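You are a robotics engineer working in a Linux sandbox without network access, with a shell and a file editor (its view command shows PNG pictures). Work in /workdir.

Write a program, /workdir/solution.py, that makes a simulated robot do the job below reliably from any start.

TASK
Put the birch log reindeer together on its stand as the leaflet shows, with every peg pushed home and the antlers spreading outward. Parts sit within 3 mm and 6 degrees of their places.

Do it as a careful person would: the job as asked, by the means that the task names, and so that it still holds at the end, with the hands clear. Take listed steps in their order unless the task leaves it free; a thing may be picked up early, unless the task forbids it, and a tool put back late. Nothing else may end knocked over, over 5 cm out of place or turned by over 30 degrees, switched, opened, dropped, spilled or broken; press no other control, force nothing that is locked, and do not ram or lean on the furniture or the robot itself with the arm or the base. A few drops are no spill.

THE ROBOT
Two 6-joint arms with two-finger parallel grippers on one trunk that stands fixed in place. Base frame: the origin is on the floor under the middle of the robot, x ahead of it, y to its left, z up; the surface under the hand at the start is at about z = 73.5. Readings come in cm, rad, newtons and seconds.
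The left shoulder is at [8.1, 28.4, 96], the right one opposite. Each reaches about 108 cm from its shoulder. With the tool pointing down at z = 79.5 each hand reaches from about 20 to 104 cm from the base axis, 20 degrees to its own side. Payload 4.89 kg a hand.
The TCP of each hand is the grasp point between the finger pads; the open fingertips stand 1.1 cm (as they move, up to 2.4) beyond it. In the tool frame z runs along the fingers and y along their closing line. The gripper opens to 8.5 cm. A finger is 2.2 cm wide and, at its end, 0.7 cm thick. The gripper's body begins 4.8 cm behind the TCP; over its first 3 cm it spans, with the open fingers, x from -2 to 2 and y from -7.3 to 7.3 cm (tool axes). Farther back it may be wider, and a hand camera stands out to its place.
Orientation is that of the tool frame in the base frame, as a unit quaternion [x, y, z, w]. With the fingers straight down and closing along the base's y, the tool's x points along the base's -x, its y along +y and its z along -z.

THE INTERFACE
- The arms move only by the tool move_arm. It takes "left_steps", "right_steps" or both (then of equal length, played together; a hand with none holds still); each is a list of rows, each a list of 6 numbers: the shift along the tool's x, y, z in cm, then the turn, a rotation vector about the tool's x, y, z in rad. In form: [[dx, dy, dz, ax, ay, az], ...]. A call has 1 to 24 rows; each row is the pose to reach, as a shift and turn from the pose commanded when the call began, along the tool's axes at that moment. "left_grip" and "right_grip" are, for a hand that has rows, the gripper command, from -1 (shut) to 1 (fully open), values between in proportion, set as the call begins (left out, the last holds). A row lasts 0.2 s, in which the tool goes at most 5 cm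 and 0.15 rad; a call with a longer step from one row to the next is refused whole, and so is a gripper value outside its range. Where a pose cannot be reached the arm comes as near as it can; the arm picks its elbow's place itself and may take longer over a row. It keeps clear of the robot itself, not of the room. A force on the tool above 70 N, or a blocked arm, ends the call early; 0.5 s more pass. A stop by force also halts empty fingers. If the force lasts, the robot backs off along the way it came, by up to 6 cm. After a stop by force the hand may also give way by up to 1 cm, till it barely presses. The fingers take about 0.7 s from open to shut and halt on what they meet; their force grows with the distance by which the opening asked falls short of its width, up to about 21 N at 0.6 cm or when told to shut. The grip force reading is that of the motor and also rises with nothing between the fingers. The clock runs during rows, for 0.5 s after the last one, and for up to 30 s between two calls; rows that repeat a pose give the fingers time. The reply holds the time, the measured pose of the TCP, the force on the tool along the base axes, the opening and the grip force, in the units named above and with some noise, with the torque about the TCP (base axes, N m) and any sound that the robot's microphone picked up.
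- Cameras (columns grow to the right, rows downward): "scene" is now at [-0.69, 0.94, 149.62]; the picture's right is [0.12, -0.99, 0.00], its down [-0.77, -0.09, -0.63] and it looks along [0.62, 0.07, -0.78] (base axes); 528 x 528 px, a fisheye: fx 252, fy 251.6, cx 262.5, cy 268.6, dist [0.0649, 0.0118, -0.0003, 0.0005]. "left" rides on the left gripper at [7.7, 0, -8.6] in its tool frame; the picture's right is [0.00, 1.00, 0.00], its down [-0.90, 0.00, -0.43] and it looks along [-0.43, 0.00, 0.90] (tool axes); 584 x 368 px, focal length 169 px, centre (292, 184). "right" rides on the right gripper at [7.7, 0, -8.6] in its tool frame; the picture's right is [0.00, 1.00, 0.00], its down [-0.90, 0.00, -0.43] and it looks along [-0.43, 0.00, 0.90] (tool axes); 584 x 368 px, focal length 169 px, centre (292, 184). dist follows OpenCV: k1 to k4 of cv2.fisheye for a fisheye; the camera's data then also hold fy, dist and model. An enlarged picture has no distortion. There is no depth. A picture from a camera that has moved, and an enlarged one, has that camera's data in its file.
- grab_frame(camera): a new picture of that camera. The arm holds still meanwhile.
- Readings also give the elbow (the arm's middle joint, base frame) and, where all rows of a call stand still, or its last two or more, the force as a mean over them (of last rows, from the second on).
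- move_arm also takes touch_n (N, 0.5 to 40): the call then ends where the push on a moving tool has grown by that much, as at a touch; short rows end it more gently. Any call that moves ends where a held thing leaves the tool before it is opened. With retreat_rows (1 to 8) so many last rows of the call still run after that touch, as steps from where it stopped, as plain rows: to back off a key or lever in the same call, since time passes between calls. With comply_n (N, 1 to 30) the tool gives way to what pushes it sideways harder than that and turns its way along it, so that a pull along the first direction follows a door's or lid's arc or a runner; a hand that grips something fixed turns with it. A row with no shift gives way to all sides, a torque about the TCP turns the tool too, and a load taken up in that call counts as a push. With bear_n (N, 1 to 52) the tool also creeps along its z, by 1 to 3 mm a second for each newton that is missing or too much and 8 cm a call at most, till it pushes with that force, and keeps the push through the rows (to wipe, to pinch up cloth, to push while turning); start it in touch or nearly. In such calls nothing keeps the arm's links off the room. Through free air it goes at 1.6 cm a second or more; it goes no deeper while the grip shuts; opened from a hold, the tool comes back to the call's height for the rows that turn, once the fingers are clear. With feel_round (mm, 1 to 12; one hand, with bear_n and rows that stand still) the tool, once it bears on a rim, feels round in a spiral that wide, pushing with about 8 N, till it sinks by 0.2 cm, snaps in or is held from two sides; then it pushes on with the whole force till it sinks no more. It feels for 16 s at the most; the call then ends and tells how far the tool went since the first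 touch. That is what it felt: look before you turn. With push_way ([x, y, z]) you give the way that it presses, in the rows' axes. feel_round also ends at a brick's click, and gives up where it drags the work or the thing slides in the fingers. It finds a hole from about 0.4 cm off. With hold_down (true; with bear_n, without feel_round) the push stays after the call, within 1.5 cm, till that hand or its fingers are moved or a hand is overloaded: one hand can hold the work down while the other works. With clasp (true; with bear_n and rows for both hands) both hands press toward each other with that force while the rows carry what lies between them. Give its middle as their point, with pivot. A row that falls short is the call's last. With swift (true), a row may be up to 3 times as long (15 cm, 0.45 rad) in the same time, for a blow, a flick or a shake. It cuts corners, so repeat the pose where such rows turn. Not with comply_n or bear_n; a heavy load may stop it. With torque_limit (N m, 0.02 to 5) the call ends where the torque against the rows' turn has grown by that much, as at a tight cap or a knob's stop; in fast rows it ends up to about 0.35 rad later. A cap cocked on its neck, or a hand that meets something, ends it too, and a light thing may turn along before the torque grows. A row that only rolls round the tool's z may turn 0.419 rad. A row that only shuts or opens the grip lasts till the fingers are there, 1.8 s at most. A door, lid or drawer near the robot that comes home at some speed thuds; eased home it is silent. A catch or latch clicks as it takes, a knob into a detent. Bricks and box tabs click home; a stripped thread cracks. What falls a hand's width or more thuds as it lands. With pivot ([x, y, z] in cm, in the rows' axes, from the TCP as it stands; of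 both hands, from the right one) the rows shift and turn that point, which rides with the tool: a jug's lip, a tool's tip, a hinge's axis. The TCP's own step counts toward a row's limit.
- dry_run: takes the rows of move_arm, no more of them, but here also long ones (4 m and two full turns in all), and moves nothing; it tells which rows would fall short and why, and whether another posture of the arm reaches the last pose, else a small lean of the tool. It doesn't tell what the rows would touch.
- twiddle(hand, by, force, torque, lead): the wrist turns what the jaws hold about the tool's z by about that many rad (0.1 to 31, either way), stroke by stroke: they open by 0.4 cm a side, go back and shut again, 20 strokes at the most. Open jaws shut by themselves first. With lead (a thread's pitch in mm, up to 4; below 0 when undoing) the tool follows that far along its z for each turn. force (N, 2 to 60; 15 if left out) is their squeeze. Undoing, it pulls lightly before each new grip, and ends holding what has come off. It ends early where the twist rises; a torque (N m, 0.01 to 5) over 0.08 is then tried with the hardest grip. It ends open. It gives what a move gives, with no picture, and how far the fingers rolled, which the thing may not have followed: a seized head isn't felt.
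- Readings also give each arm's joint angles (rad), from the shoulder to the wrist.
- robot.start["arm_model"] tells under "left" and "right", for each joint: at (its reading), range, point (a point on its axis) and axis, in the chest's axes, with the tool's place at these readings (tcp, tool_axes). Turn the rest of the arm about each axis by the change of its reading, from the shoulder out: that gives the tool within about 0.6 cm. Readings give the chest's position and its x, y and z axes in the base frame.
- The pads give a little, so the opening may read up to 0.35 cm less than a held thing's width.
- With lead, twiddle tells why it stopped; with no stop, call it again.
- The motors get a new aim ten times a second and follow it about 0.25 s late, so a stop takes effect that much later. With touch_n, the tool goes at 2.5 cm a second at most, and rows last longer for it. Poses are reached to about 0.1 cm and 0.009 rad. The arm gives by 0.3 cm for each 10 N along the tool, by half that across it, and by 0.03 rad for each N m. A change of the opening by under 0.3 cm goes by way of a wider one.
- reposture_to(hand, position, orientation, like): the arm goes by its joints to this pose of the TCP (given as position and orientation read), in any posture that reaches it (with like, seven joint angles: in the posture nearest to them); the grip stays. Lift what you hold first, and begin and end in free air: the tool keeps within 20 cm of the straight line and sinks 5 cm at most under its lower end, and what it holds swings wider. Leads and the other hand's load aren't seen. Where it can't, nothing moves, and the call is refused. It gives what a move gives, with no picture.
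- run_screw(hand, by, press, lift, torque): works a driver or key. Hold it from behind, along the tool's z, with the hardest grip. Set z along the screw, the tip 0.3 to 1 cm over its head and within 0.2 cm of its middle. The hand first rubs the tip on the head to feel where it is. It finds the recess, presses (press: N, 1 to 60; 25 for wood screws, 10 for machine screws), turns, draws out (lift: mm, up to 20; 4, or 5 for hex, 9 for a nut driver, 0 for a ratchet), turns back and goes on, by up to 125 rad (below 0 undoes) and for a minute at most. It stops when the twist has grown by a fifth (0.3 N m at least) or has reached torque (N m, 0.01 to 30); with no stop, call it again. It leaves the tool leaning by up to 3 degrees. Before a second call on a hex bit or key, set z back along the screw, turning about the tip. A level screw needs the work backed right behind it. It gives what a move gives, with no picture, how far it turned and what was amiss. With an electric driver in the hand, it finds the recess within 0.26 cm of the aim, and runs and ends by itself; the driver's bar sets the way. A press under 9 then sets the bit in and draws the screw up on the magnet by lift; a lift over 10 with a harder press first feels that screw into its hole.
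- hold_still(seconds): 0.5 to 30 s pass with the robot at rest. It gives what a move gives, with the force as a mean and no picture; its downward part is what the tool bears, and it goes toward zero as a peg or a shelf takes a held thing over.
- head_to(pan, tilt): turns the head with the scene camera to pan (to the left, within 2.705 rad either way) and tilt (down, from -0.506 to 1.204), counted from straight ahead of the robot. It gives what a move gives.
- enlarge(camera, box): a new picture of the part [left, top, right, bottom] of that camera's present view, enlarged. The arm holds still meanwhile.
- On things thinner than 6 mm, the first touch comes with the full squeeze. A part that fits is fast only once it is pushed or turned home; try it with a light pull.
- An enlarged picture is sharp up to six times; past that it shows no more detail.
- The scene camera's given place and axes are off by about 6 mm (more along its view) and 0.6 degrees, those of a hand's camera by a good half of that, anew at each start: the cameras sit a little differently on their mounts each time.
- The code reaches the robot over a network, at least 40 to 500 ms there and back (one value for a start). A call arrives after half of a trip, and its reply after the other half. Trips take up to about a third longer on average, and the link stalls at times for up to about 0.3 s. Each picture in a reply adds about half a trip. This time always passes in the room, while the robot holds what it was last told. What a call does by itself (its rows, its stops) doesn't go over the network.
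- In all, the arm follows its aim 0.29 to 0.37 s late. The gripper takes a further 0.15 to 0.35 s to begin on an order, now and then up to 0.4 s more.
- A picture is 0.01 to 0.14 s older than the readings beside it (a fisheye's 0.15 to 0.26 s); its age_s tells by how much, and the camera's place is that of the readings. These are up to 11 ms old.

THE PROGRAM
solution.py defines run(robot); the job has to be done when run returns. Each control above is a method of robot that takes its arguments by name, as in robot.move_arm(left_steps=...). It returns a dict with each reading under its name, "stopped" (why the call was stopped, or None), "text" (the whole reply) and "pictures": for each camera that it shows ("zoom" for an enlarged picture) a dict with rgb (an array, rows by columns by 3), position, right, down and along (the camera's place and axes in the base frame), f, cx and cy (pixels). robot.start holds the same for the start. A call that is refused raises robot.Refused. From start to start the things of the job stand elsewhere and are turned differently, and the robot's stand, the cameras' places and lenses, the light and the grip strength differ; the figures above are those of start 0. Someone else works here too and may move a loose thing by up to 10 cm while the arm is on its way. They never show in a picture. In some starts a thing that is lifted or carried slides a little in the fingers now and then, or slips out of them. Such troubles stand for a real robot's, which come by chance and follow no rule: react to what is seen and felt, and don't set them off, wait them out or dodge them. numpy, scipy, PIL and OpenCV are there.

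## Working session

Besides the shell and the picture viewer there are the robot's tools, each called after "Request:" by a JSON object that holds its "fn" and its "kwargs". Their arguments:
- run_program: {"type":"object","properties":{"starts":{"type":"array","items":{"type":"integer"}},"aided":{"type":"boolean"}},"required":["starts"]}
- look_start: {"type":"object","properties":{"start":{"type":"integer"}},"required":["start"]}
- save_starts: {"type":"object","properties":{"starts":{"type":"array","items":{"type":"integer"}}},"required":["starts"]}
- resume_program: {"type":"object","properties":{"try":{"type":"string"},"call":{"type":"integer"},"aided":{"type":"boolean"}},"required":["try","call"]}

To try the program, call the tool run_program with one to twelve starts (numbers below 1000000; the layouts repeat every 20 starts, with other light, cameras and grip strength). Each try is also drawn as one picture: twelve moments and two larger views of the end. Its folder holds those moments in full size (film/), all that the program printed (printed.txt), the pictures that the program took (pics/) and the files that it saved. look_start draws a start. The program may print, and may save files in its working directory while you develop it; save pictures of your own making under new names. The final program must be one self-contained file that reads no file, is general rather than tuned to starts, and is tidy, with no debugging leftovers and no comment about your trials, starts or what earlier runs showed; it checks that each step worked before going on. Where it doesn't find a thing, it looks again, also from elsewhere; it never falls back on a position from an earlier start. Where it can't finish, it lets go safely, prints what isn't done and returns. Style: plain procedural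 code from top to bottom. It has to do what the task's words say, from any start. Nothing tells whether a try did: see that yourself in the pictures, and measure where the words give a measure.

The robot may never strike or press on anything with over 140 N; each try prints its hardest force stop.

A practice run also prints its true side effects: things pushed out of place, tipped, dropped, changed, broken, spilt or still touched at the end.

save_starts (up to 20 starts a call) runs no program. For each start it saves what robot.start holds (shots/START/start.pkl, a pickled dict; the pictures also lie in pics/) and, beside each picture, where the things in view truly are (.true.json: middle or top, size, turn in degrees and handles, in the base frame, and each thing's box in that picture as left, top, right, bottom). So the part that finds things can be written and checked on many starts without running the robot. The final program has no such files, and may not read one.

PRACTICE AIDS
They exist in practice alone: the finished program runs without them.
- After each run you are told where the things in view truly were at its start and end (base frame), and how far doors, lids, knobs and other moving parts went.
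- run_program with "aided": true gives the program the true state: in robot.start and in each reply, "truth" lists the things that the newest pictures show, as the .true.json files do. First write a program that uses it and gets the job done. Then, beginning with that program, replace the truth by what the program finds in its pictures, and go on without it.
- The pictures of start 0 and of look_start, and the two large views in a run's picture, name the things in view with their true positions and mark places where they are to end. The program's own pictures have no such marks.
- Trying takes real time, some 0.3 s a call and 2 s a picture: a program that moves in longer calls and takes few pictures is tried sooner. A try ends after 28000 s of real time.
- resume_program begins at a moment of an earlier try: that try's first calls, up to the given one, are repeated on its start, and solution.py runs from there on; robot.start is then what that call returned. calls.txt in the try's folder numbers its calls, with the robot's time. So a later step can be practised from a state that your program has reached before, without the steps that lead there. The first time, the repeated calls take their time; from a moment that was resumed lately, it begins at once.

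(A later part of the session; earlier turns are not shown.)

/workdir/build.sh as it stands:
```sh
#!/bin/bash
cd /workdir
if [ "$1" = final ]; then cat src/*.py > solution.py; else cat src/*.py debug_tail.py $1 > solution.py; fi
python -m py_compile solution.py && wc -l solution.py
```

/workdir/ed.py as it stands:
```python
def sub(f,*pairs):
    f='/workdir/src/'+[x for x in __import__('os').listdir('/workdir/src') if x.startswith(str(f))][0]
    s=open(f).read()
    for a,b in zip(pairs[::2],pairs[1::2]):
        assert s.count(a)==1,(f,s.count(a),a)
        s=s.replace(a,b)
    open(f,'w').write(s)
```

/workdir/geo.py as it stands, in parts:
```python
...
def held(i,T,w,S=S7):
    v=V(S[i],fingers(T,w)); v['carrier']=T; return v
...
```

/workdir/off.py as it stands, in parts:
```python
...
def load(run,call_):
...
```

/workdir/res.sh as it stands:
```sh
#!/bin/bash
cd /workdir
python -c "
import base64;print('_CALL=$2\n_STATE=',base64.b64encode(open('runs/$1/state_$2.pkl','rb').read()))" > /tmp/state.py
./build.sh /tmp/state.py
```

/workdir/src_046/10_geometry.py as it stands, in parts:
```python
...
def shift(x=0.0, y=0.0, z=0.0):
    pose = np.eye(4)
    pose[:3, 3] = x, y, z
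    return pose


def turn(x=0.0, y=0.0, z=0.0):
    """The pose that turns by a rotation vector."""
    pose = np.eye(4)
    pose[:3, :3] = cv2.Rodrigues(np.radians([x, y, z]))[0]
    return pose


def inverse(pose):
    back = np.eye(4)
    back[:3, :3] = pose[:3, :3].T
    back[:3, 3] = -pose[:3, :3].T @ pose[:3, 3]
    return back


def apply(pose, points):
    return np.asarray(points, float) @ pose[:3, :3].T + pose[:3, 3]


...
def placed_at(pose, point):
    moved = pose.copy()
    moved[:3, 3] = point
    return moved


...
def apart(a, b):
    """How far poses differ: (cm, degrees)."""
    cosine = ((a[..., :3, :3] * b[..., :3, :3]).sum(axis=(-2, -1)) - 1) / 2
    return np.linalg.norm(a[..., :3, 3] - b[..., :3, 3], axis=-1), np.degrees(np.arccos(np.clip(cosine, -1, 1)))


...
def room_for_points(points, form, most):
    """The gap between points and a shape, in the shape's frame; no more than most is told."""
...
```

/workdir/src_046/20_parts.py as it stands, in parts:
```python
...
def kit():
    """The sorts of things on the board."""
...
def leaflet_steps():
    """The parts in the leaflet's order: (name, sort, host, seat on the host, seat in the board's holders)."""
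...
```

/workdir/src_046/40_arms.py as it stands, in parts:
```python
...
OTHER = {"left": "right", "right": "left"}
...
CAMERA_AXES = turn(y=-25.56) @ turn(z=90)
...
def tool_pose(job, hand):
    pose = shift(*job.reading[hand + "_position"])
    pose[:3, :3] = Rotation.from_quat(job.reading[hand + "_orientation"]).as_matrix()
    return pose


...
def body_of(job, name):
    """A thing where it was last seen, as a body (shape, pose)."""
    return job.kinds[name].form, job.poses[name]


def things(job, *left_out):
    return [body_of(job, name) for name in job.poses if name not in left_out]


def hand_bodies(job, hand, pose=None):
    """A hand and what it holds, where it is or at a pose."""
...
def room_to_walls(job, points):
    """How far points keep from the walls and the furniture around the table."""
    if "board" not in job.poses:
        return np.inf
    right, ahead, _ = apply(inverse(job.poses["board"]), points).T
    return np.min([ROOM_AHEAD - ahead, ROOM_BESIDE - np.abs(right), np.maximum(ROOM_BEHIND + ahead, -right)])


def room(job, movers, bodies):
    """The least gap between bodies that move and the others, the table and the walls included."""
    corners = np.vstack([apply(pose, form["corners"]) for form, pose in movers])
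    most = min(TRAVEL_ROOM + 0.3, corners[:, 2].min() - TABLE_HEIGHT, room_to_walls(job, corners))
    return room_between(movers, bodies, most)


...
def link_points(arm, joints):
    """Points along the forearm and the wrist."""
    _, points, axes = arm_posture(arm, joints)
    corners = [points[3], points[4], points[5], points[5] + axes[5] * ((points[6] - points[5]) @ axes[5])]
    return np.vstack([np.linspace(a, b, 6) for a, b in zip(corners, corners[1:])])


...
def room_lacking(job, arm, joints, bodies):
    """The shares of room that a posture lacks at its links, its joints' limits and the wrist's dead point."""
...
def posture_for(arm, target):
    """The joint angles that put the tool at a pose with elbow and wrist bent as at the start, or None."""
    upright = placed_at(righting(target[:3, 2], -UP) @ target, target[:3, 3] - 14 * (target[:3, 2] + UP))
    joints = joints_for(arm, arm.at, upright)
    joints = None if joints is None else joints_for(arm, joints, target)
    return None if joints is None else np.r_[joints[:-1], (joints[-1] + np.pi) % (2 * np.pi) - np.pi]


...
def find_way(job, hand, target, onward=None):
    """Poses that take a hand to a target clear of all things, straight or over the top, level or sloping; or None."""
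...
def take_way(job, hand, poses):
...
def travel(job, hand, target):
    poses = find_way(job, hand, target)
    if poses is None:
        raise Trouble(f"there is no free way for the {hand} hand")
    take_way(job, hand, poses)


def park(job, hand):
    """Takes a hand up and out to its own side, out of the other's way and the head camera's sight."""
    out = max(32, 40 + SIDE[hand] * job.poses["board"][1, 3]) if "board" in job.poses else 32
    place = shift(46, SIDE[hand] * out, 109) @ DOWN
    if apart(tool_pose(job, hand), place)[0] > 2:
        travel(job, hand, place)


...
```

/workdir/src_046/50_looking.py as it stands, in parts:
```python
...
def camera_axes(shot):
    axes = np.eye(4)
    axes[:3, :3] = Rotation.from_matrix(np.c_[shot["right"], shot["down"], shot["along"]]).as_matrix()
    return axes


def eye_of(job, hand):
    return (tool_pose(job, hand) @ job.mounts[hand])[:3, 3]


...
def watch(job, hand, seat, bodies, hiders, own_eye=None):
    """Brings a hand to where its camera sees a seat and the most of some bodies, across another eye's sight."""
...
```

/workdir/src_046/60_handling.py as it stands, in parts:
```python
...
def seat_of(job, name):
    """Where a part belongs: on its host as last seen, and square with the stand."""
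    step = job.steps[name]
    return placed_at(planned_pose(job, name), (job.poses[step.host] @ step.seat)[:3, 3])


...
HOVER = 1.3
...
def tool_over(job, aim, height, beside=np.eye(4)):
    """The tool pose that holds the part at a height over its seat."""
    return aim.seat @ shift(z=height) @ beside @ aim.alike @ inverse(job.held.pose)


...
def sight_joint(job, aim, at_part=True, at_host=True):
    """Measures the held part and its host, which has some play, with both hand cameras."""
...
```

View /workdir/pics/noway.png

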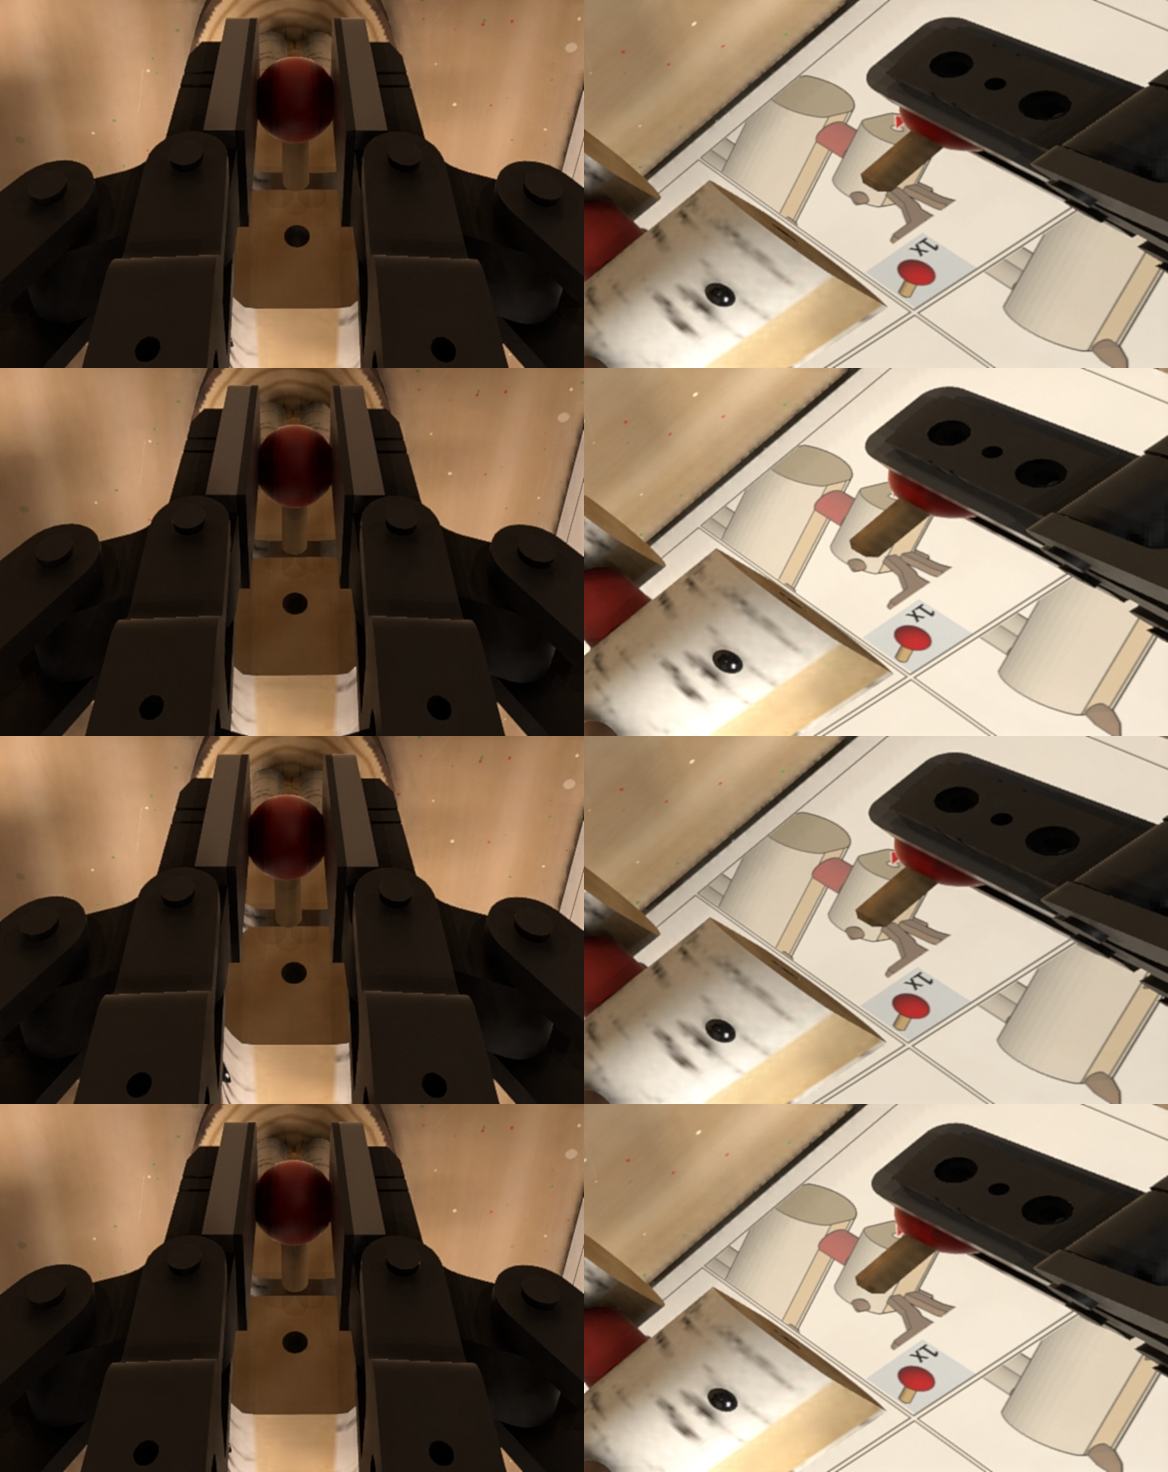

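```bash
cd /workdir && ls runs/047_start200/ | tr '\n' ' '; cat > t49.py <<'EOF'
import glob, json, pickle, sys
exec("".join(open(f).read() for f in sorted(glob.glob('src/*.py'))))
np.set_printoptions(precision=2, suppress=True, linewidth=200)
d='runs/046_start200/pics/'
states=sorted(glob.glob('runs/047_start200/state_*.pkl'), key=lambda s:int(s.split('_')[-1][:-4]))
for s in states[::-1]:
    st=pickle.load(open(s,'rb'))
    if len(st['mounted'])==9: break
cams=st.pop('cams')
sorts=kit(); steps={n: SimpleNamespace(sort=s,host=h,seat=se,home=ho) for n,s,h,se,ho in leaflet_steps()}
job=SimpleNamespace(robot=SimpleNamespace(start=dict(pictures=cams)),grippers={},steps=steps,kinds={**sorts,**{n:sorts[s.sort] for n,s in steps.items()}},**st)
job.poses.pop('nose',None)
robot_agrees=lambda *a: True
for a,b in ((477,478),(555,556),(632,633),(713,714)):
    job.reading={}; shots={}
    for hand,k,w in (('left',a,1.77),('right',b,2.22)):
        shot=json.load(open(d+'%d_zoom.json'%k)); shot['rgb']=cv2.imread(d+'%d_zoom.png'%k)[...,::-1]; shots[hand]=shot
        tool=placed_at(camera_axes(shot),shot['position'])@inverse(shift(7.7,0,-8.6)@CAMERA_AXES)
        job.reading.update({hand+'_position':tool[:3,3],hand+'_orientation':Rotation.from_matrix(tool[:3,:3]).as_quat(),hand+'_gripper_width':w,hand+'_joint angles':posture_for(job.arms[hand],tool)})
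    call=lambda job,control,**k: dict(pictures=dict(zoom=shots[k['camera']])) if control=='enlarge' else job.reading
    seat=seat_of(job,'nose'); hover=1.46+HOVER
    job.held=SimpleNamespace(hand='left',name='nose',width=1.8,pose=inverse(tool_pose(job,'left'))@seat@shift(z=hover+0.7))
    aim=SimpleNamespace(seat=seat,host='head',alike=np.eye(4))
    sight_joint(job,aim)
    T=tool_over(job,aim,hover)
    bodies=things(job)+hand_bodies(job,'right'); arm=job.arms['left']
    print(a,'move',apart(tool_pose(job,'left'),T),'room',room(job,hand_bodies(job,'left'),bodies),room(job,hand_bodies(job,'left',T),bodies),'lack',room_lacking(job,arm,job.reading['left_joint angles'],bodies),room_lacking(job,arm,posture_for(arm,T),bodies),'way',find_way(job,'left',T) is not None)
    L=link_points(arm,job.reading['left_joint angles'])
    print('  walls',room_to_walls(job,L),'other hand',room_for_points(apply(inverse(bodies[-1][1]),L),bodies[-1][0],20),'elbow',L[0],'q',job.reading['left_joint angles'])
    for ax in np.vstack([np.eye(3),-np.eye(3)]):
        T2=T@turn(*4*ax); print('   ',ax,find_way(job,'left',T2) is not None, room_lacking(job,arm,posture_for(arm,T2),bodies))
EOF
python t49.py
```

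```text
calls.txt dbg.pkl film film.png log.txt pics printed.txt solution.py state_113.pkl state_149.pkl state_191.pkl state_225.pkl state_260.pkl state_294.pkl state_331.pkl state_367.pkl state_401.pkl state_467.pkl state_80.pkl Traceback (most recent call last):
  File "/workdir/t49.py", line 24, in <module>
    sight_joint(job,aim)
    ~~~~~~~~~~~^^^^^^^^^
  File "<string>", line 1652, in sight_joint
  File "<string>", line 1023, in picture
AttributeError: 'types.SimpleNamespace' object has no attribute 'settled'
```

```bash
cd /workdir && sed -i 's/grippers={},steps=steps/settled=None,grippers={},steps=steps/' t49.py && python t49.py
```

```text
477 move (np.float64(1.0146385567391791), np.float64(9.114963622915157)) room 2.0 1.2977776912939532 lack [0. 0. 0.] [0.16 0.   0.  ] way False
  walls 31.794966744158053 other hand 8.553999033118835 elbow [  2.58  41.81 138.37] q [ 0.15 -0.08  0.    2.25  2.18  1.57 -1.42]
    [1. 0. 0.] True [0. 0. 0.]
    [0. 1. 0.] False [0.24 0.   0.  ]
    [0. 0. 1.] False [0.16 0.   0.  ]
    [-1. -0. -0.] False [0.31 0.   0.  ]
    [-0. -1. -0.] False [0.05 0.   0.  ]
    [-0. -0. -1.] False [0.16 0.   0.  ]
555 move (np.float64(0.7839895391045428), np.float64(4.803241318299039)) room 1.9009512722787805 1.2989444721434764 lack [0. 0. 0.] [0.02 0.   0.  ] way False
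  walls 31.783799239582812 other hand 8.534207252324887 elbow [  2.81  41.8  138.39] q [ 0.16 -0.07  0.    2.25  2.18  1.58 -1.41]
    [1. 0. 0.] True [0. 0. 0.]
    [0. 1. 0.] False [0.13 0.   0.  ]
    [0. 0. 1.] False [0.02 0.   0.  ]
    [-1. -0. -0.] False [0.13 0.   0.  ]
    [-0. -1. -0.] True [0. 0. 0.]
    [-0. -0. -1.] False [0.02 0.   0.  ]
632 move (np.float64(0.9022153956020389), np.float64(4.146265877249563)) room 2.0 1.2980035530997664 lack [0. 0. 0.] [0.01 0.   0.  ] way False
  walls 31.809753250593424 other hand 8.60787034218453 elbow [  2.45  41.83 138.36] q [ 0.15 -0.08  0.    2.25  2.17  1.57 -1.43]
    [1. 0. 0.] True [0. 0. 0.]
    [0. 1. 0.] False [0.13 0.   0.  ]
    [0. 0. 1.] False [0.01 0.   0.  ]
    [-1. -0. -0.] False [0.11 0.   0.  ]
    [-0. -1. -0.] True [0. 0. 0.]
    [-0. -0. -1.] False [0.01 0.   0.  ]
713 move (np.float64(1.012024426554442), np.float64(4.691017806856076)) room 2.0 1.2979235224902088 lack [0. 0. 0.] [0. 0. 0.] way False
  walls 31.79811281952191 other hand 8.723324177876524 elbow [  2.54  41.82 138.37] q [ 0.15 -0.08  0.    2.25  2.17  1.57 -1.42]
    [1. 0. 0.] True [0. 0. 0.]
    [0. 1. 0.] False [0.09 0.   0.  ]
    [0. 0. 1.] False [0. 0. 0.]
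    [-1. -0. -0.] False [0.11 0.   0.  ]
    [-0. -1. -0.] True [0. 0. 0.]
    [-0. -0. -1.] False [0. 0. 0.]
```

```bash
cd /workdir && cat ed.py && python - <<'EOF'
from ed import sub
sub(60,'''def sight_joint(job, aim, at_part=True, at_host=True):''','''def watch_joint(job, aim):
    """Brings the free hand to where its camera sees the held part and its host."""
    own_hand, load = hand_bodies(job, job.held.hand)
    watched = [load] + ([body_of(job, aim.host)] if aim.host else [])
    watch(job, OTHER[job.held.hand], aim.seat, watched, [own_hand], eye_of(job, job.held.hand))


def sight_joint(job, aim, at_part=True, at_host=True):''')
sub(60,'''def push_to(job, aim, gap, force):''','''def line_up(job, aim, height):
    """Brings the held part to a height over its seat by sight. The watching hand makes way if need be."""
    hand = job.held.hand
    for _ in range(4):
        sight_joint(job, aim)
        target = tool_over(job, aim, height)
        distance, twist = apart(tool_pose(job, hand), target)
        if distance < 0.9 and twist < 3:
            return
        poses = find_way(job, hand, target)
        if poses:
            take_way(job, hand, poses)
        else:
            park(job, OTHER[hand])
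            travel(job, hand, target)
            watch_joint(job, aim)


def push_to(job, aim, gap, force):''')
sub(60,'''    own_hand, load = hand_bodies(job, hand)
    watched = [load] + ([body_of(job, host)] if host else [])
    watch(job, OTHER[hand], seat, watched, [own_hand], eye_of(job, hand))
    for _ in range(12):
        for _ in range(4):
            sight_joint(job, aim)
            distance, twist = apart(tool_pose(job, hand), tool_over(job, aim, hover))
            if distance < 0.9 and twist < 3:
                break
            travel(job, hand, tool_over(job, aim, hover))
''','''    watch_joint(job, aim)
    for _ in range(12):
        line_up(job, aim, hover)
''')
EOF
./res.sh 047_start200 401
```

```text
def sub(f,*pairs):
    f='/workdir/src/'+[x for x in __import__('os').listdir('/workdir/src') if x.startswith(str(f))][0]
    s=open(f).read()
    for a,b in zip(pairs[::2],pairs[1::2]):
        assert s.count(a)==1,(f,s.count(a),a)
        s=s.replace(a,b)
    open(f,'w').write(s)
2120 solution.py
```

Request:
{"fn": "resume_program", "kwargs": {"try": "046_start200", "call": 405}}

```text
start 200: the program ran to its end; ended at 728 s after 77 calls; force stops 0; side effects: none; picture: runs/048_start200/film.png
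truly, at the start (base frame, cm): birch leg middle [49.5, -7.5, 79.0], turned -90.0 degrees; birch leg middle [49.5, -12.5, 79.0], turned -90.0 degrees; birch leg middle [49.5, -17.5, 79.0], turned -90.0 degrees; birch leg middle [49.5, -22.5, 79.0], turned -90.0 degrees; birch log body middle [55.7, 41.9, 77.4], turned 66.0 degrees; reindeer neck middle [30.6, -27.6, 76.6], turned 95.0 degrees; birch log head middle [46.3, 27.2, 76.0], turned 121.0 degrees; antler middle [33.4, -15.5, 78.3], turned 90.0 degrees; antler middle [37.7, -20.5, 78.3], turned -90.0 degrees; reindeer nose middle [35.6, 41.2, 76.7], turned 90.0 degrees; leaflet middle [67.9, 10.0, 87.7], turned -90.0 degrees; reindeer project board middle [49.3, 10.0, 75.6], turned -90.0 degrees; oval log stand middle [42.6, 10.0, 75.4], turned -90.0 degrees
truly, at the end (base frame, cm): birch leg middle [43.7, 14.0, 79.4], turned -90.0 degrees; birch leg middle [43.7, 6.0, 79.4], turned -87.0 degrees; birch leg middle [41.4, 14.0, 79.4], turned -90.0 degrees; birch leg middle [41.4, 6.0, 79.4], turned -89.0 degrees; birch log body middle [42.6, 9.6, 85.4], turned -90.0 degrees; reindeer neck middle [42.6, 14.3, 87.8], turned -180.0 degrees; birch log head middle [42.6, 14.7, 90.6], turned -90.0 degrees; antler middle [39.8, 13.2, 94.8], turned 90.0 degrees; antler middle [45.5, 13.1, 94.8], turned -90.0 degrees; reindeer nose middle [42.7, 18.0, 90.3], turned 146.0 degrees
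The reindeer is complete.
```

```bash
cd /workdir && ./build.sh final; ./lg 048_start200 "mount nose" all | head -50
```

```text
2003 solution.py
 626.7 583 #407 mount nose
 626.7 583 #407 park right
 628.9 584 #408 move left 1 {'left_grip': -0.05882352941176472} [36.35 41.04 87.76 0.12 -0.12 -40.13] F [-0.2, -0.4, -0.6] w 3.95 
 631.7 586 #410 move left 7 {} [35.44 42.64 83.38 -0.25 -0.13 -90.08] F [0.3, -0.2, 1.1] w 4.01 
 631.7 586 #410 plan nose left w1.80 open 4.0 lean 0 0 cost 1.0
 631.7 586 #410 pick nose
 633.0 588 #412 fit1 nose [0, 1] 0.84 [35.52 41.11 76.77 -70.12 -69.35 -69.46] d [0.01 -0.02 -0.03 -0.22 -0.07 -0.45]
 633.0 588 #412 fit2 nose [1] 0.86 [35.53 41.1 76.77 -70.18 -69.3 -69.52] d [0.01 -0.01 0. 0. -0. -0.09]
 636.8 590 #413 move left 8 {'touch_n': 5} [35.62 42.6 78.29 -0.64 -0.38 -90.81] F [0.3, 0.2, -0.4] w 4.01 
 638.1 592 #415 fit3 nose [0, 2] 0.85 [35.52 41.11 76.74 -70.85 -69.23 -69.41] d [-0. -0. -0.03 -0.38 0.26 -0.44]
 638.1 592 #415 fit4 nose [2] 0.85 [35.52 41.11 76.74 -70.87 -69.22 -69.43] d [0. -0. 0. 0. 0. -0.03]
 640.4 593 #416 move left 1 {'left_grip': -1.0} [35.61 42.61 78.28 -0.64 -0.25 -90.89] F [0.6, -0.2, 0.2] w 1.77 
 643.2 596 #417 move left 9 {'touch_n': 10} [35.59 45.31 78.27 -0.64 -0.25 -90.89] F [-0.3, 0.6, 0.7] w 1.77 
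 645.2 597 #418 move left 4 {'touch_n': 10} [35.58 45.35 80.6 -0.64 -0.25 -90.89] F [1.3, 0.3, 0.2] w 1.77 
 645.2 597 #418 push_home head
 649.0 600 #420 move left 12 {} [42.51 22.92 92. -0.25 -0.25 -89.84] F [-0.6, 0.3, 0.3] w 1.77 
 649.0 600 #420 watch right
 654.1 604 #422 move right 18 {} [24.31 13.33 95.59 0.24 0. -60.1] F [-0.1, 0.1, 0.3] w 2.18 
 655.4 606 #425 fit5 nose [3, 4] 0.77 [42.53 21.34 90.47 -71.56 -71.96 -66.62] d [-0.04 -0. -0.03 0.51 -3.4 -0.52]
 655.4 607 #425 fit6 head [3, 4] 0.81 [42.6 14.81 88.97 -0.37 -0.05 -90.28] d [0.08 -0.03 -0.01 -0.27 0.2 -0.31]
 657.8 608 #426 move left 1 {} [42.62 22.18 92.09 3.06 2.17 -90.3] F [0.4, -0.1, -0.8] w 1.77 
 659.1 611 #429 fit7 nose [5, 6] 0.79 [42.64 20.75 90.48 -69.54 -69.06 -68.88] d [0.01 -0. 0.01 0.46 -0.07 0.28]
 659.1 611 #429 fit8 head [5, 6] 0.83 [42.61 14.8 88.97 -0.19 -0.03 -90.27] d [0.09 -0.03 -0.01 -0.14 0.11 -0.3]
 662.3 613 #430 move left 5 {'touch_n': 3} [42.64 20.93 92.01 3.82 2.16 -90.29] F [-0.9, -0.5, -0.4] w 1.77 
 663.5 614 #431 move left 1 {'touch_n': 3} [42.62 21.05 91.99 3.44 1.66 -90.29] F [0.8, -0.7, 0.2] w 1.77 
 664.6 614 #432 move left 1 {'touch_n': 3} [42.54 21. 92.08 3.44 1.66 -90.29] F [-0.5, -0.3, -0.2] w 1.77 
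 665.8 615 #433 move left 1 {'touch_n': 3} [42.65 20.98 92.07 3.44 2.55 -89.88] F [-0.3, -0.5, 0.3] w 1.77 
 668.0 618 #434 move left 6 {'touch_n': 2.0} [42.67 20.29 92.04 3.43 2.54 -89.8] F [1.9, 0.1, -0.4] w 1.77 
 669.3 623 #437 fit9 nose [7, 8] 0.81 [42.71 18.91 90.42 -68.56 -68.75 -68.62] d [0.02 0. -0.02 0.23 0.22 -0.17]
 669.3 623 #437 fit10 head [7, 8] 0.80 [42.64 14.8 88.94 -0.24 0.02 -90.9] d [0.12 -0.04 -0.03 -0.14 0.16 -0.93]
 672.7 626 #438 move left 6 {'touch_n': 2.0} [42.65 19.78 92.07 3.43 2.54 -89.8] F [-0.2, 0.5, 0.0] w 1.77 
 674.0 629 #441 fit11 head [9, 10] 0.84 [42.62 14.8 88.96 -0.07 -0.02 -90.98] d [0.1 -0.03 -0.02 -0.05 0.04 -1.01]
 677.3 632 #442 move left 6 {'touch_n': 2.0} [42.64 19.11 92.09 3.43 2.54 -89.8] F [0.5, -0.2, 0.3] w 1.77 
 678.6 637 #445 fit12 head [11, 12] 0.83 [42.62 14.67 88.99 0.4 0.45 -90.86] d [0.09 -0.17 0.02 0.54 0.03 -0.89]
 678.6 637 #445 let_go
 681.2 639 #446 move left 1 {'left_grip': -0.19999999999999996} [42.64 19.12 92.09 3.43 2.54 -89.8] F [-0.5, 0.1, 0.0] w 3.41 
 682.5 640 #447 move left 1 {'touch_n': 5} [42.65 19.49 92.06 3.43 2.54 -89.8] F [0.6, -0.7, 0.5] w 3.41 
 685.9 642 #448 move left 9 {'touch_n': 5} [42.53 19.19 97.69 3.43 2.54 -89.8] F [-0.9, 0.2, -0.2] w 3.41 
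 687.2 645 #451 fit13 head [13, 14] 0.75 [42.59 14.74 88.98 -0.63 0.1 -90.81] d [0.07 -0.09 -0. -0.34 0.46 -0.84]
 687.2 645 #451 fit14 nose [13, 14] 0.71 [42.64 17.84 90.37 -69.26 -69.3 -69.26] d [-0.01 -0.01 -0.05 -0. -0. 0.]
 687.2 645 #451 sits nose True [-0.05 -0.01 -0.01 0. -0. -0.] plan [-0.07 0.11 -0.1 0. -0. -0.]
 687.2 645 #451 inspect
 687.2 645 #451 watch left
 691.4 647 #453 move left 8 {} [61.7 31.07 100.42 0. 0. -60.16] F [-1.1, -0.3, -0.1] w 3.41 
 691.4 647 #453 watch right
 693.3 649 #455 move right 3 {} [22.54 16.37 95.42 0. -0.12 -79.7] F [-0.2, -0.4, -0.3] w 2.18 
 694.6 652 #458 fit15 head [15, 16] 0.72 [42.66 14.75 88.98 -0.41 -0.25 -90.46] d [0.14 -0.08 -0. -0.42 0.1 -0.49]
 694.6 652 #458 fit16 nose [15, 16] 0.85 [42.68 17.85 90.34 -69.26 -69.3 -69.26] d [-0. -0.01 -0.07 -0. 0. 0.]
 694.6 652 #458 sits nose True [-0.07 -0. -0.01 0. -0. 0.] plan [-0.09 0.16 -0.09 0. -0. 0.]
 694.6 652 #458 watch left
```

```bash
cd /workdir && ./build.sh && python - <<'EOF'
s=open('solution.py').read()
a='''        if distance < 0.9 and twist < 3:
            return
        poses = find_way(job, hand, target)
'''
assert s.count(a)==1
open('solution.py','w').write(s.replace(a,'''        if distance < 0.9 and twist < 3 and _:
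            return
        poses = _ and find_way(job, hand, target)
'''))
EOF
```

```text
2118 solution.py
```

Request:
{"fn": "run_program", "kwargs": {"starts": [200,202,205,209]}}

```text
start 200: the program ran to its end; ended at 843 s after 565 calls; force stops 0; side effects: none; picture: runs/049_start200/film.png
truly, at the start (base frame, cm): birch leg middle [49.5, -7.5, 79.0], turned -90.0 degrees; birch leg middle [49.5, -12.5, 79.0], turned -90.0 degrees; birch leg middle [49.5, -17.5, 79.0], turned -90.0 degrees; birch leg middle [49.5, -22.5, 79.0], turned -90.0 degrees; birch log body middle [55.7, 41.9, 77.4], turned 66.0 degrees; reindeer neck middle [30.6, -27.6, 76.6], turned 95.0 degrees; birch log head middle [46.3, 27.2, 76.0], turned 121.0 degrees; antler middle [33.4, -15.5, 78.3], turned 90.0 degrees; antler middle [37.7, -20.5, 78.3], turned -90.0 degrees; reindeer nose middle [35.6, 41.2, 76.7], turned 90.0 degrees; leaflet middle [67.9, 10.0, 87.7], turned -90.0 degrees; reindeer project board middle [49.3, 10.0, 75.6], turned -90.0 degrees; oval log stand middle [42.6, 10.0, 75.4], turned -90.0 degrees
truly, at the end (base frame, cm): birch leg middle [43.7, 14.0, 79.4], turned -87.0 degrees; birch leg middle [43.7, 6.0, 79.4], turned -92.0 degrees; birch leg middle [41.4, 14.0, 79.4], turned -90.0 degrees; birch leg middle [41.4, 6.0, 79.4], turned -88.0 degrees; birch log body middle [42.5, 9.6, 85.4], turned -90.0 degrees; reindeer neck middle [42.5, 14.2, 87.8], turned 90.0 degrees; birch log head middle [42.5, 14.7, 90.6], turned -90.0 degrees; antler middle [39.6, 13.1, 94.8], turned 90.0 degrees; antler middle [45.3, 13.1, 94.8], turned -90.0 degrees; reindeer nose middle [42.5, 17.9, 90.3], turned 66.0 degrees
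The reindeer is complete.

start 202: the program ran to its end; ended at 721 s after 570 calls; force stops 0; side effects: none; picture: runs/049_start202/film.png
truly, at the start (base frame, cm): birch leg middle [54.5, -22.5, 79.0], turned -90.0 degrees; birch leg middle [54.5, -27.5, 79.0], turned -90.0 degrees; birch leg middle [54.5, -32.5, 79.0], turned -90.0 degrees; birch leg middle [54.5, -37.5, 79.0], turned -90.0 degrees; birch log body middle [40.6, 37.0, 77.4], turned 52.0 degrees; reindeer neck middle [44.8, -23.8, 76.6], turned -21.0 degrees; birch log head middle [34.4, -8.9, 76.0], turned -5.0 degrees; antler middle [38.4, -30.5, 78.3], turned 90.0 degrees; antler middle [42.7, -35.5, 78.3], turned -90.0 degrees; reindeer nose middle [40.6, 26.2, 76.7], turned 90.0 degrees; leaflet middle [72.9, -5.0, 87.7], turned -90.0 degrees; oval log stand middle [47.5, -5.0, 75.4], turned -90.0 degrees; reindeer project board middle [54.3, -5.0, 75.6], turned -90.0 degrees; big lime striped ribbon spool middle [84.8, -64.0, 76.8], turned -90.0 degrees
truly, at the end (base frame, cm): birch leg middle [48.7, -1.0, 79.4], turned -91.0 degrees; birch leg middle [48.7, -9.0, 79.4], turned -89.0 degrees; birch leg middle [46.4, -1.0, 79.4], turned -88.0 degrees; birch leg middle [46.4, -9.0, 79.4], turned -89.0 degrees; birch log body middle [47.5, -5.4, 85.4], turned -90.0 degrees; reindeer neck middle [47.6, -0.7, 87.8], turned 0.0 degrees; birch log head middle [47.6, -0.2, 90.6], turned -90.0 degrees; antler middle [44.8, -1.9, 94.8], turned 90.0 degrees; antler middle [50.4, -1.9, 94.8], turned -90.0 degrees; reindeer nose middle [47.6, 3.0, 90.3], turned 68.0 degrees
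The reindeer is complete.

start 205: the program ran to its end; ended at 882 s after 605 calls; force stops 0; side effects: none; picture: runs/049_start205/film.png
truly, at the start (base frame, cm): birch leg middle [54.5, -12.5, 79.0], turned -90.0 degrees; birch leg middle [54.5, -17.5, 79.0], turned -90.0 degrees; birch leg middle [54.5, -22.5, 79.0], turned -90.0 degrees; birch leg middle [54.5, -27.5, 79.0], turned -90.0 degrees; birch log body middle [52.0, 24.9, 77.4], turned -14.0 degrees; reindeer neck middle [43.9, -8.3, 76.6], turned 91.0 degrees; birch log head middle [35.8, -6.2, 76.0], turned 28.0 degrees; antler middle [38.4, -20.5, 78.3], turned 90.0 degrees; antler middle [42.7, -25.5, 78.3], turned -90.0 degrees; reindeer nose middle [40.6, 36.2, 76.7], turned 90.0 degrees; leaflet middle [72.9, 5.0, 87.7], turned -90.0 degrees; oval log stand middle [47.6, 5.0, 75.4], turned -90.0 degrees; reindeer project board middle [54.3, 5.0, 75.6], turned -90.0 degrees
truly, at the end (base frame, cm): birch leg middle [48.7, 9.0, 79.4], turned -89.0 degrees; birch leg middle [48.7, 1.0, 79.4], turned -91.0 degrees; birch leg middle [46.4, 9.0, 79.4], turned -91.0 degrees; birch leg middle [46.4, 0.9, 79.4], turned -94.0 degrees; birch log body middle [47.6, 4.6, 85.4], turned -90.0 degrees; reindeer neck middle [47.6, 9.3, 87.8], turned 91.0 degrees; birch log head middle [47.5, 9.7, 90.6], turned -88.0 degrees; antler middle [44.7, 8.0, 94.8], turned 92.0 degrees; antler middle [50.4, 8.2, 94.8], turned -88.0 degrees; reindeer nose middle [47.5, 13.0, 90.3], turned 162.0 degrees
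The reindeer is complete.

start 209: the program ran to its end; ended at 734 s after 636 calls; force stops 0; side effects: none; picture: runs/049_start209/film.png
truly, at the start (base frame, cm): birch leg middle [49.5, -17.5, 79.0], turned -90.0 degrees; birch leg middle [49.5, -22.5, 79.0], turned -90.0 degrees; birch leg middle [49.5, -27.5, 79.0], turned -90.0 degrees; birch leg middle [49.5, -32.5, 79.0], turned -90.0 degrees; birch log body middle [54.8, 30.6, 77.4], turned -33.0 degrees; reindeer neck middle [45.8, -21.2, 76.6], turned 88.0 degrees; birch log head middle [26.4, -2.5, 76.0], turned 67.0 degrees; antler middle [33.4, -25.5, 78.3], turned 90.0 degrees; antler middle [37.7, -30.5, 78.3], turned -90.0 degrees; reindeer nose middle [35.6, 31.2, 76.7], turned 90.0 degrees; leaflet middle [67.9, 0.0, 87.7], turned -90.0 degrees; reindeer project board middle [49.3, 0.0, 75.6], turned -90.0 degrees; big lime striped ribbon spool middle [79.8, -59.0, 76.8], turned -90.0 degrees; oval log stand middle [42.5, 0.0, 75.4], turned -90.0 degrees
truly, at the end (base frame, cm): birch leg middle [43.7, 3.9, 79.4], turned -91.0 degrees; birch leg middle [43.7, -4.0, 79.4], turned -91.0 degrees; birch leg middle [41.4, 3.9, 79.4], turned -90.0 degrees; birch leg middle [41.4, -4.0, 79.4], turned -90.0 degrees; birch log body middle [42.6, -0.5, 85.4], turned -90.0 degrees; reindeer neck middle [42.6, 4.2, 87.8], turned 90.0 degrees; birch log head middle [42.6, 4.7, 90.6], turned -90.0 degrees; antler middle [39.8, 3.1, 94.8], turned 90.0 degrees; antler middle [45.5, 3.1, 94.8], turned -90.0 degrees; reindeer nose middle [42.6, 7.9, 90.3], turned 71.0 degrees
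The reindeer is complete.
```

```bash
cd /workdir && grep -c "park" runs/049_start209/log.txt; ./build.sh final && cp -r src src_050 && head -30 solution.py && awk 'length>120' solution.py | wc -l && grep -n -i "open(\|pickle\|truth\|debug\|trial\|\bstarts\? [0-9]\|earlier run\|_log\b" solution.py; python - <<'EOF'
import ast,re,collections
s=open('/workdir/solution.py').read(); t=ast.parse(s)
names=[n.name for n in t.body if isinstance(n,(ast.FunctionDef,ast.ClassDef))]+[x.id for n in t.body if isinstance(n,ast.Assign) for y in n.targets for x in ast.walk(y) if isinstance(x,ast.Name)]
print('unused',[n for n in names if len(re.findall(r'\b'+n+r'\b',s))<2],'dups',[n for n,c in collections.Counter(names).items() if c>1])
for f in t.body:
    if isinstance(f,ast.FunctionDef):
        st={n.id for n in ast.walk(f) if isinstance(n,ast.Name) and isinstance(n.ctx,ast.Store)}; ld={n.id for n in ast.walk(f) if isinstance(n,ast.Name) and isinstance(n.ctx,ast.Load)}
        if st-ld-{'_'}: print(f.name,st-ld)
EOF
md5sum solution.py
```

```text
44
2003 solution.py
"""Puts the birch log reindeer together on its stand: legs, body, neck, head, antlers, nose.

The head camera finds the things on the board. The hand cameras are calibrated on the stand's holes and then
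place each part by fitting its outline to their pictures. One hand carries a part while the other watches from
the side, so that peg and hole are lined up by sight before the peg is pushed home.

Lengths are in cm, angles in degrees unless said otherwise, and poses are 4 x 4 matrices.
"""
from contextlib import suppress
from itertools import cycle, islice, product
from types import SimpleNamespace

import cv2
import numpy as np
from scipy.ndimage import maximum_filter, median_filter
from scipy.optimize import least_squares
from scipy.spatial import ConvexHull, KDTree
from scipy.spatial.transform import Rotation, Slerp

# ---------------------------------------------------------------- poses

UP = np.array([0.0, 0.0, 1.0])


def shift(x=0.0, y=0.0, z=0.0):
    pose = np.eye(4)
    pose[:3, 3] = x, y, z
    return pose


0
242:def planed_log(half_length, radius, axis, top):
281:    return shape([planed_log(6.25, 2.7, 1.9, 4.4), tail], holes + strip(6.25, 0.82, 4.4))
295:    return shape([planed_log(3.1, 2.0, 1.65, 3.3)] + ears, holes + strip(3.1, 0.91, 3.3) + strip(3.1, 0.91, 0))
unused ['run'] dups []
683c2b58a20b67c952a88a9dad82cc23  solution.py
```

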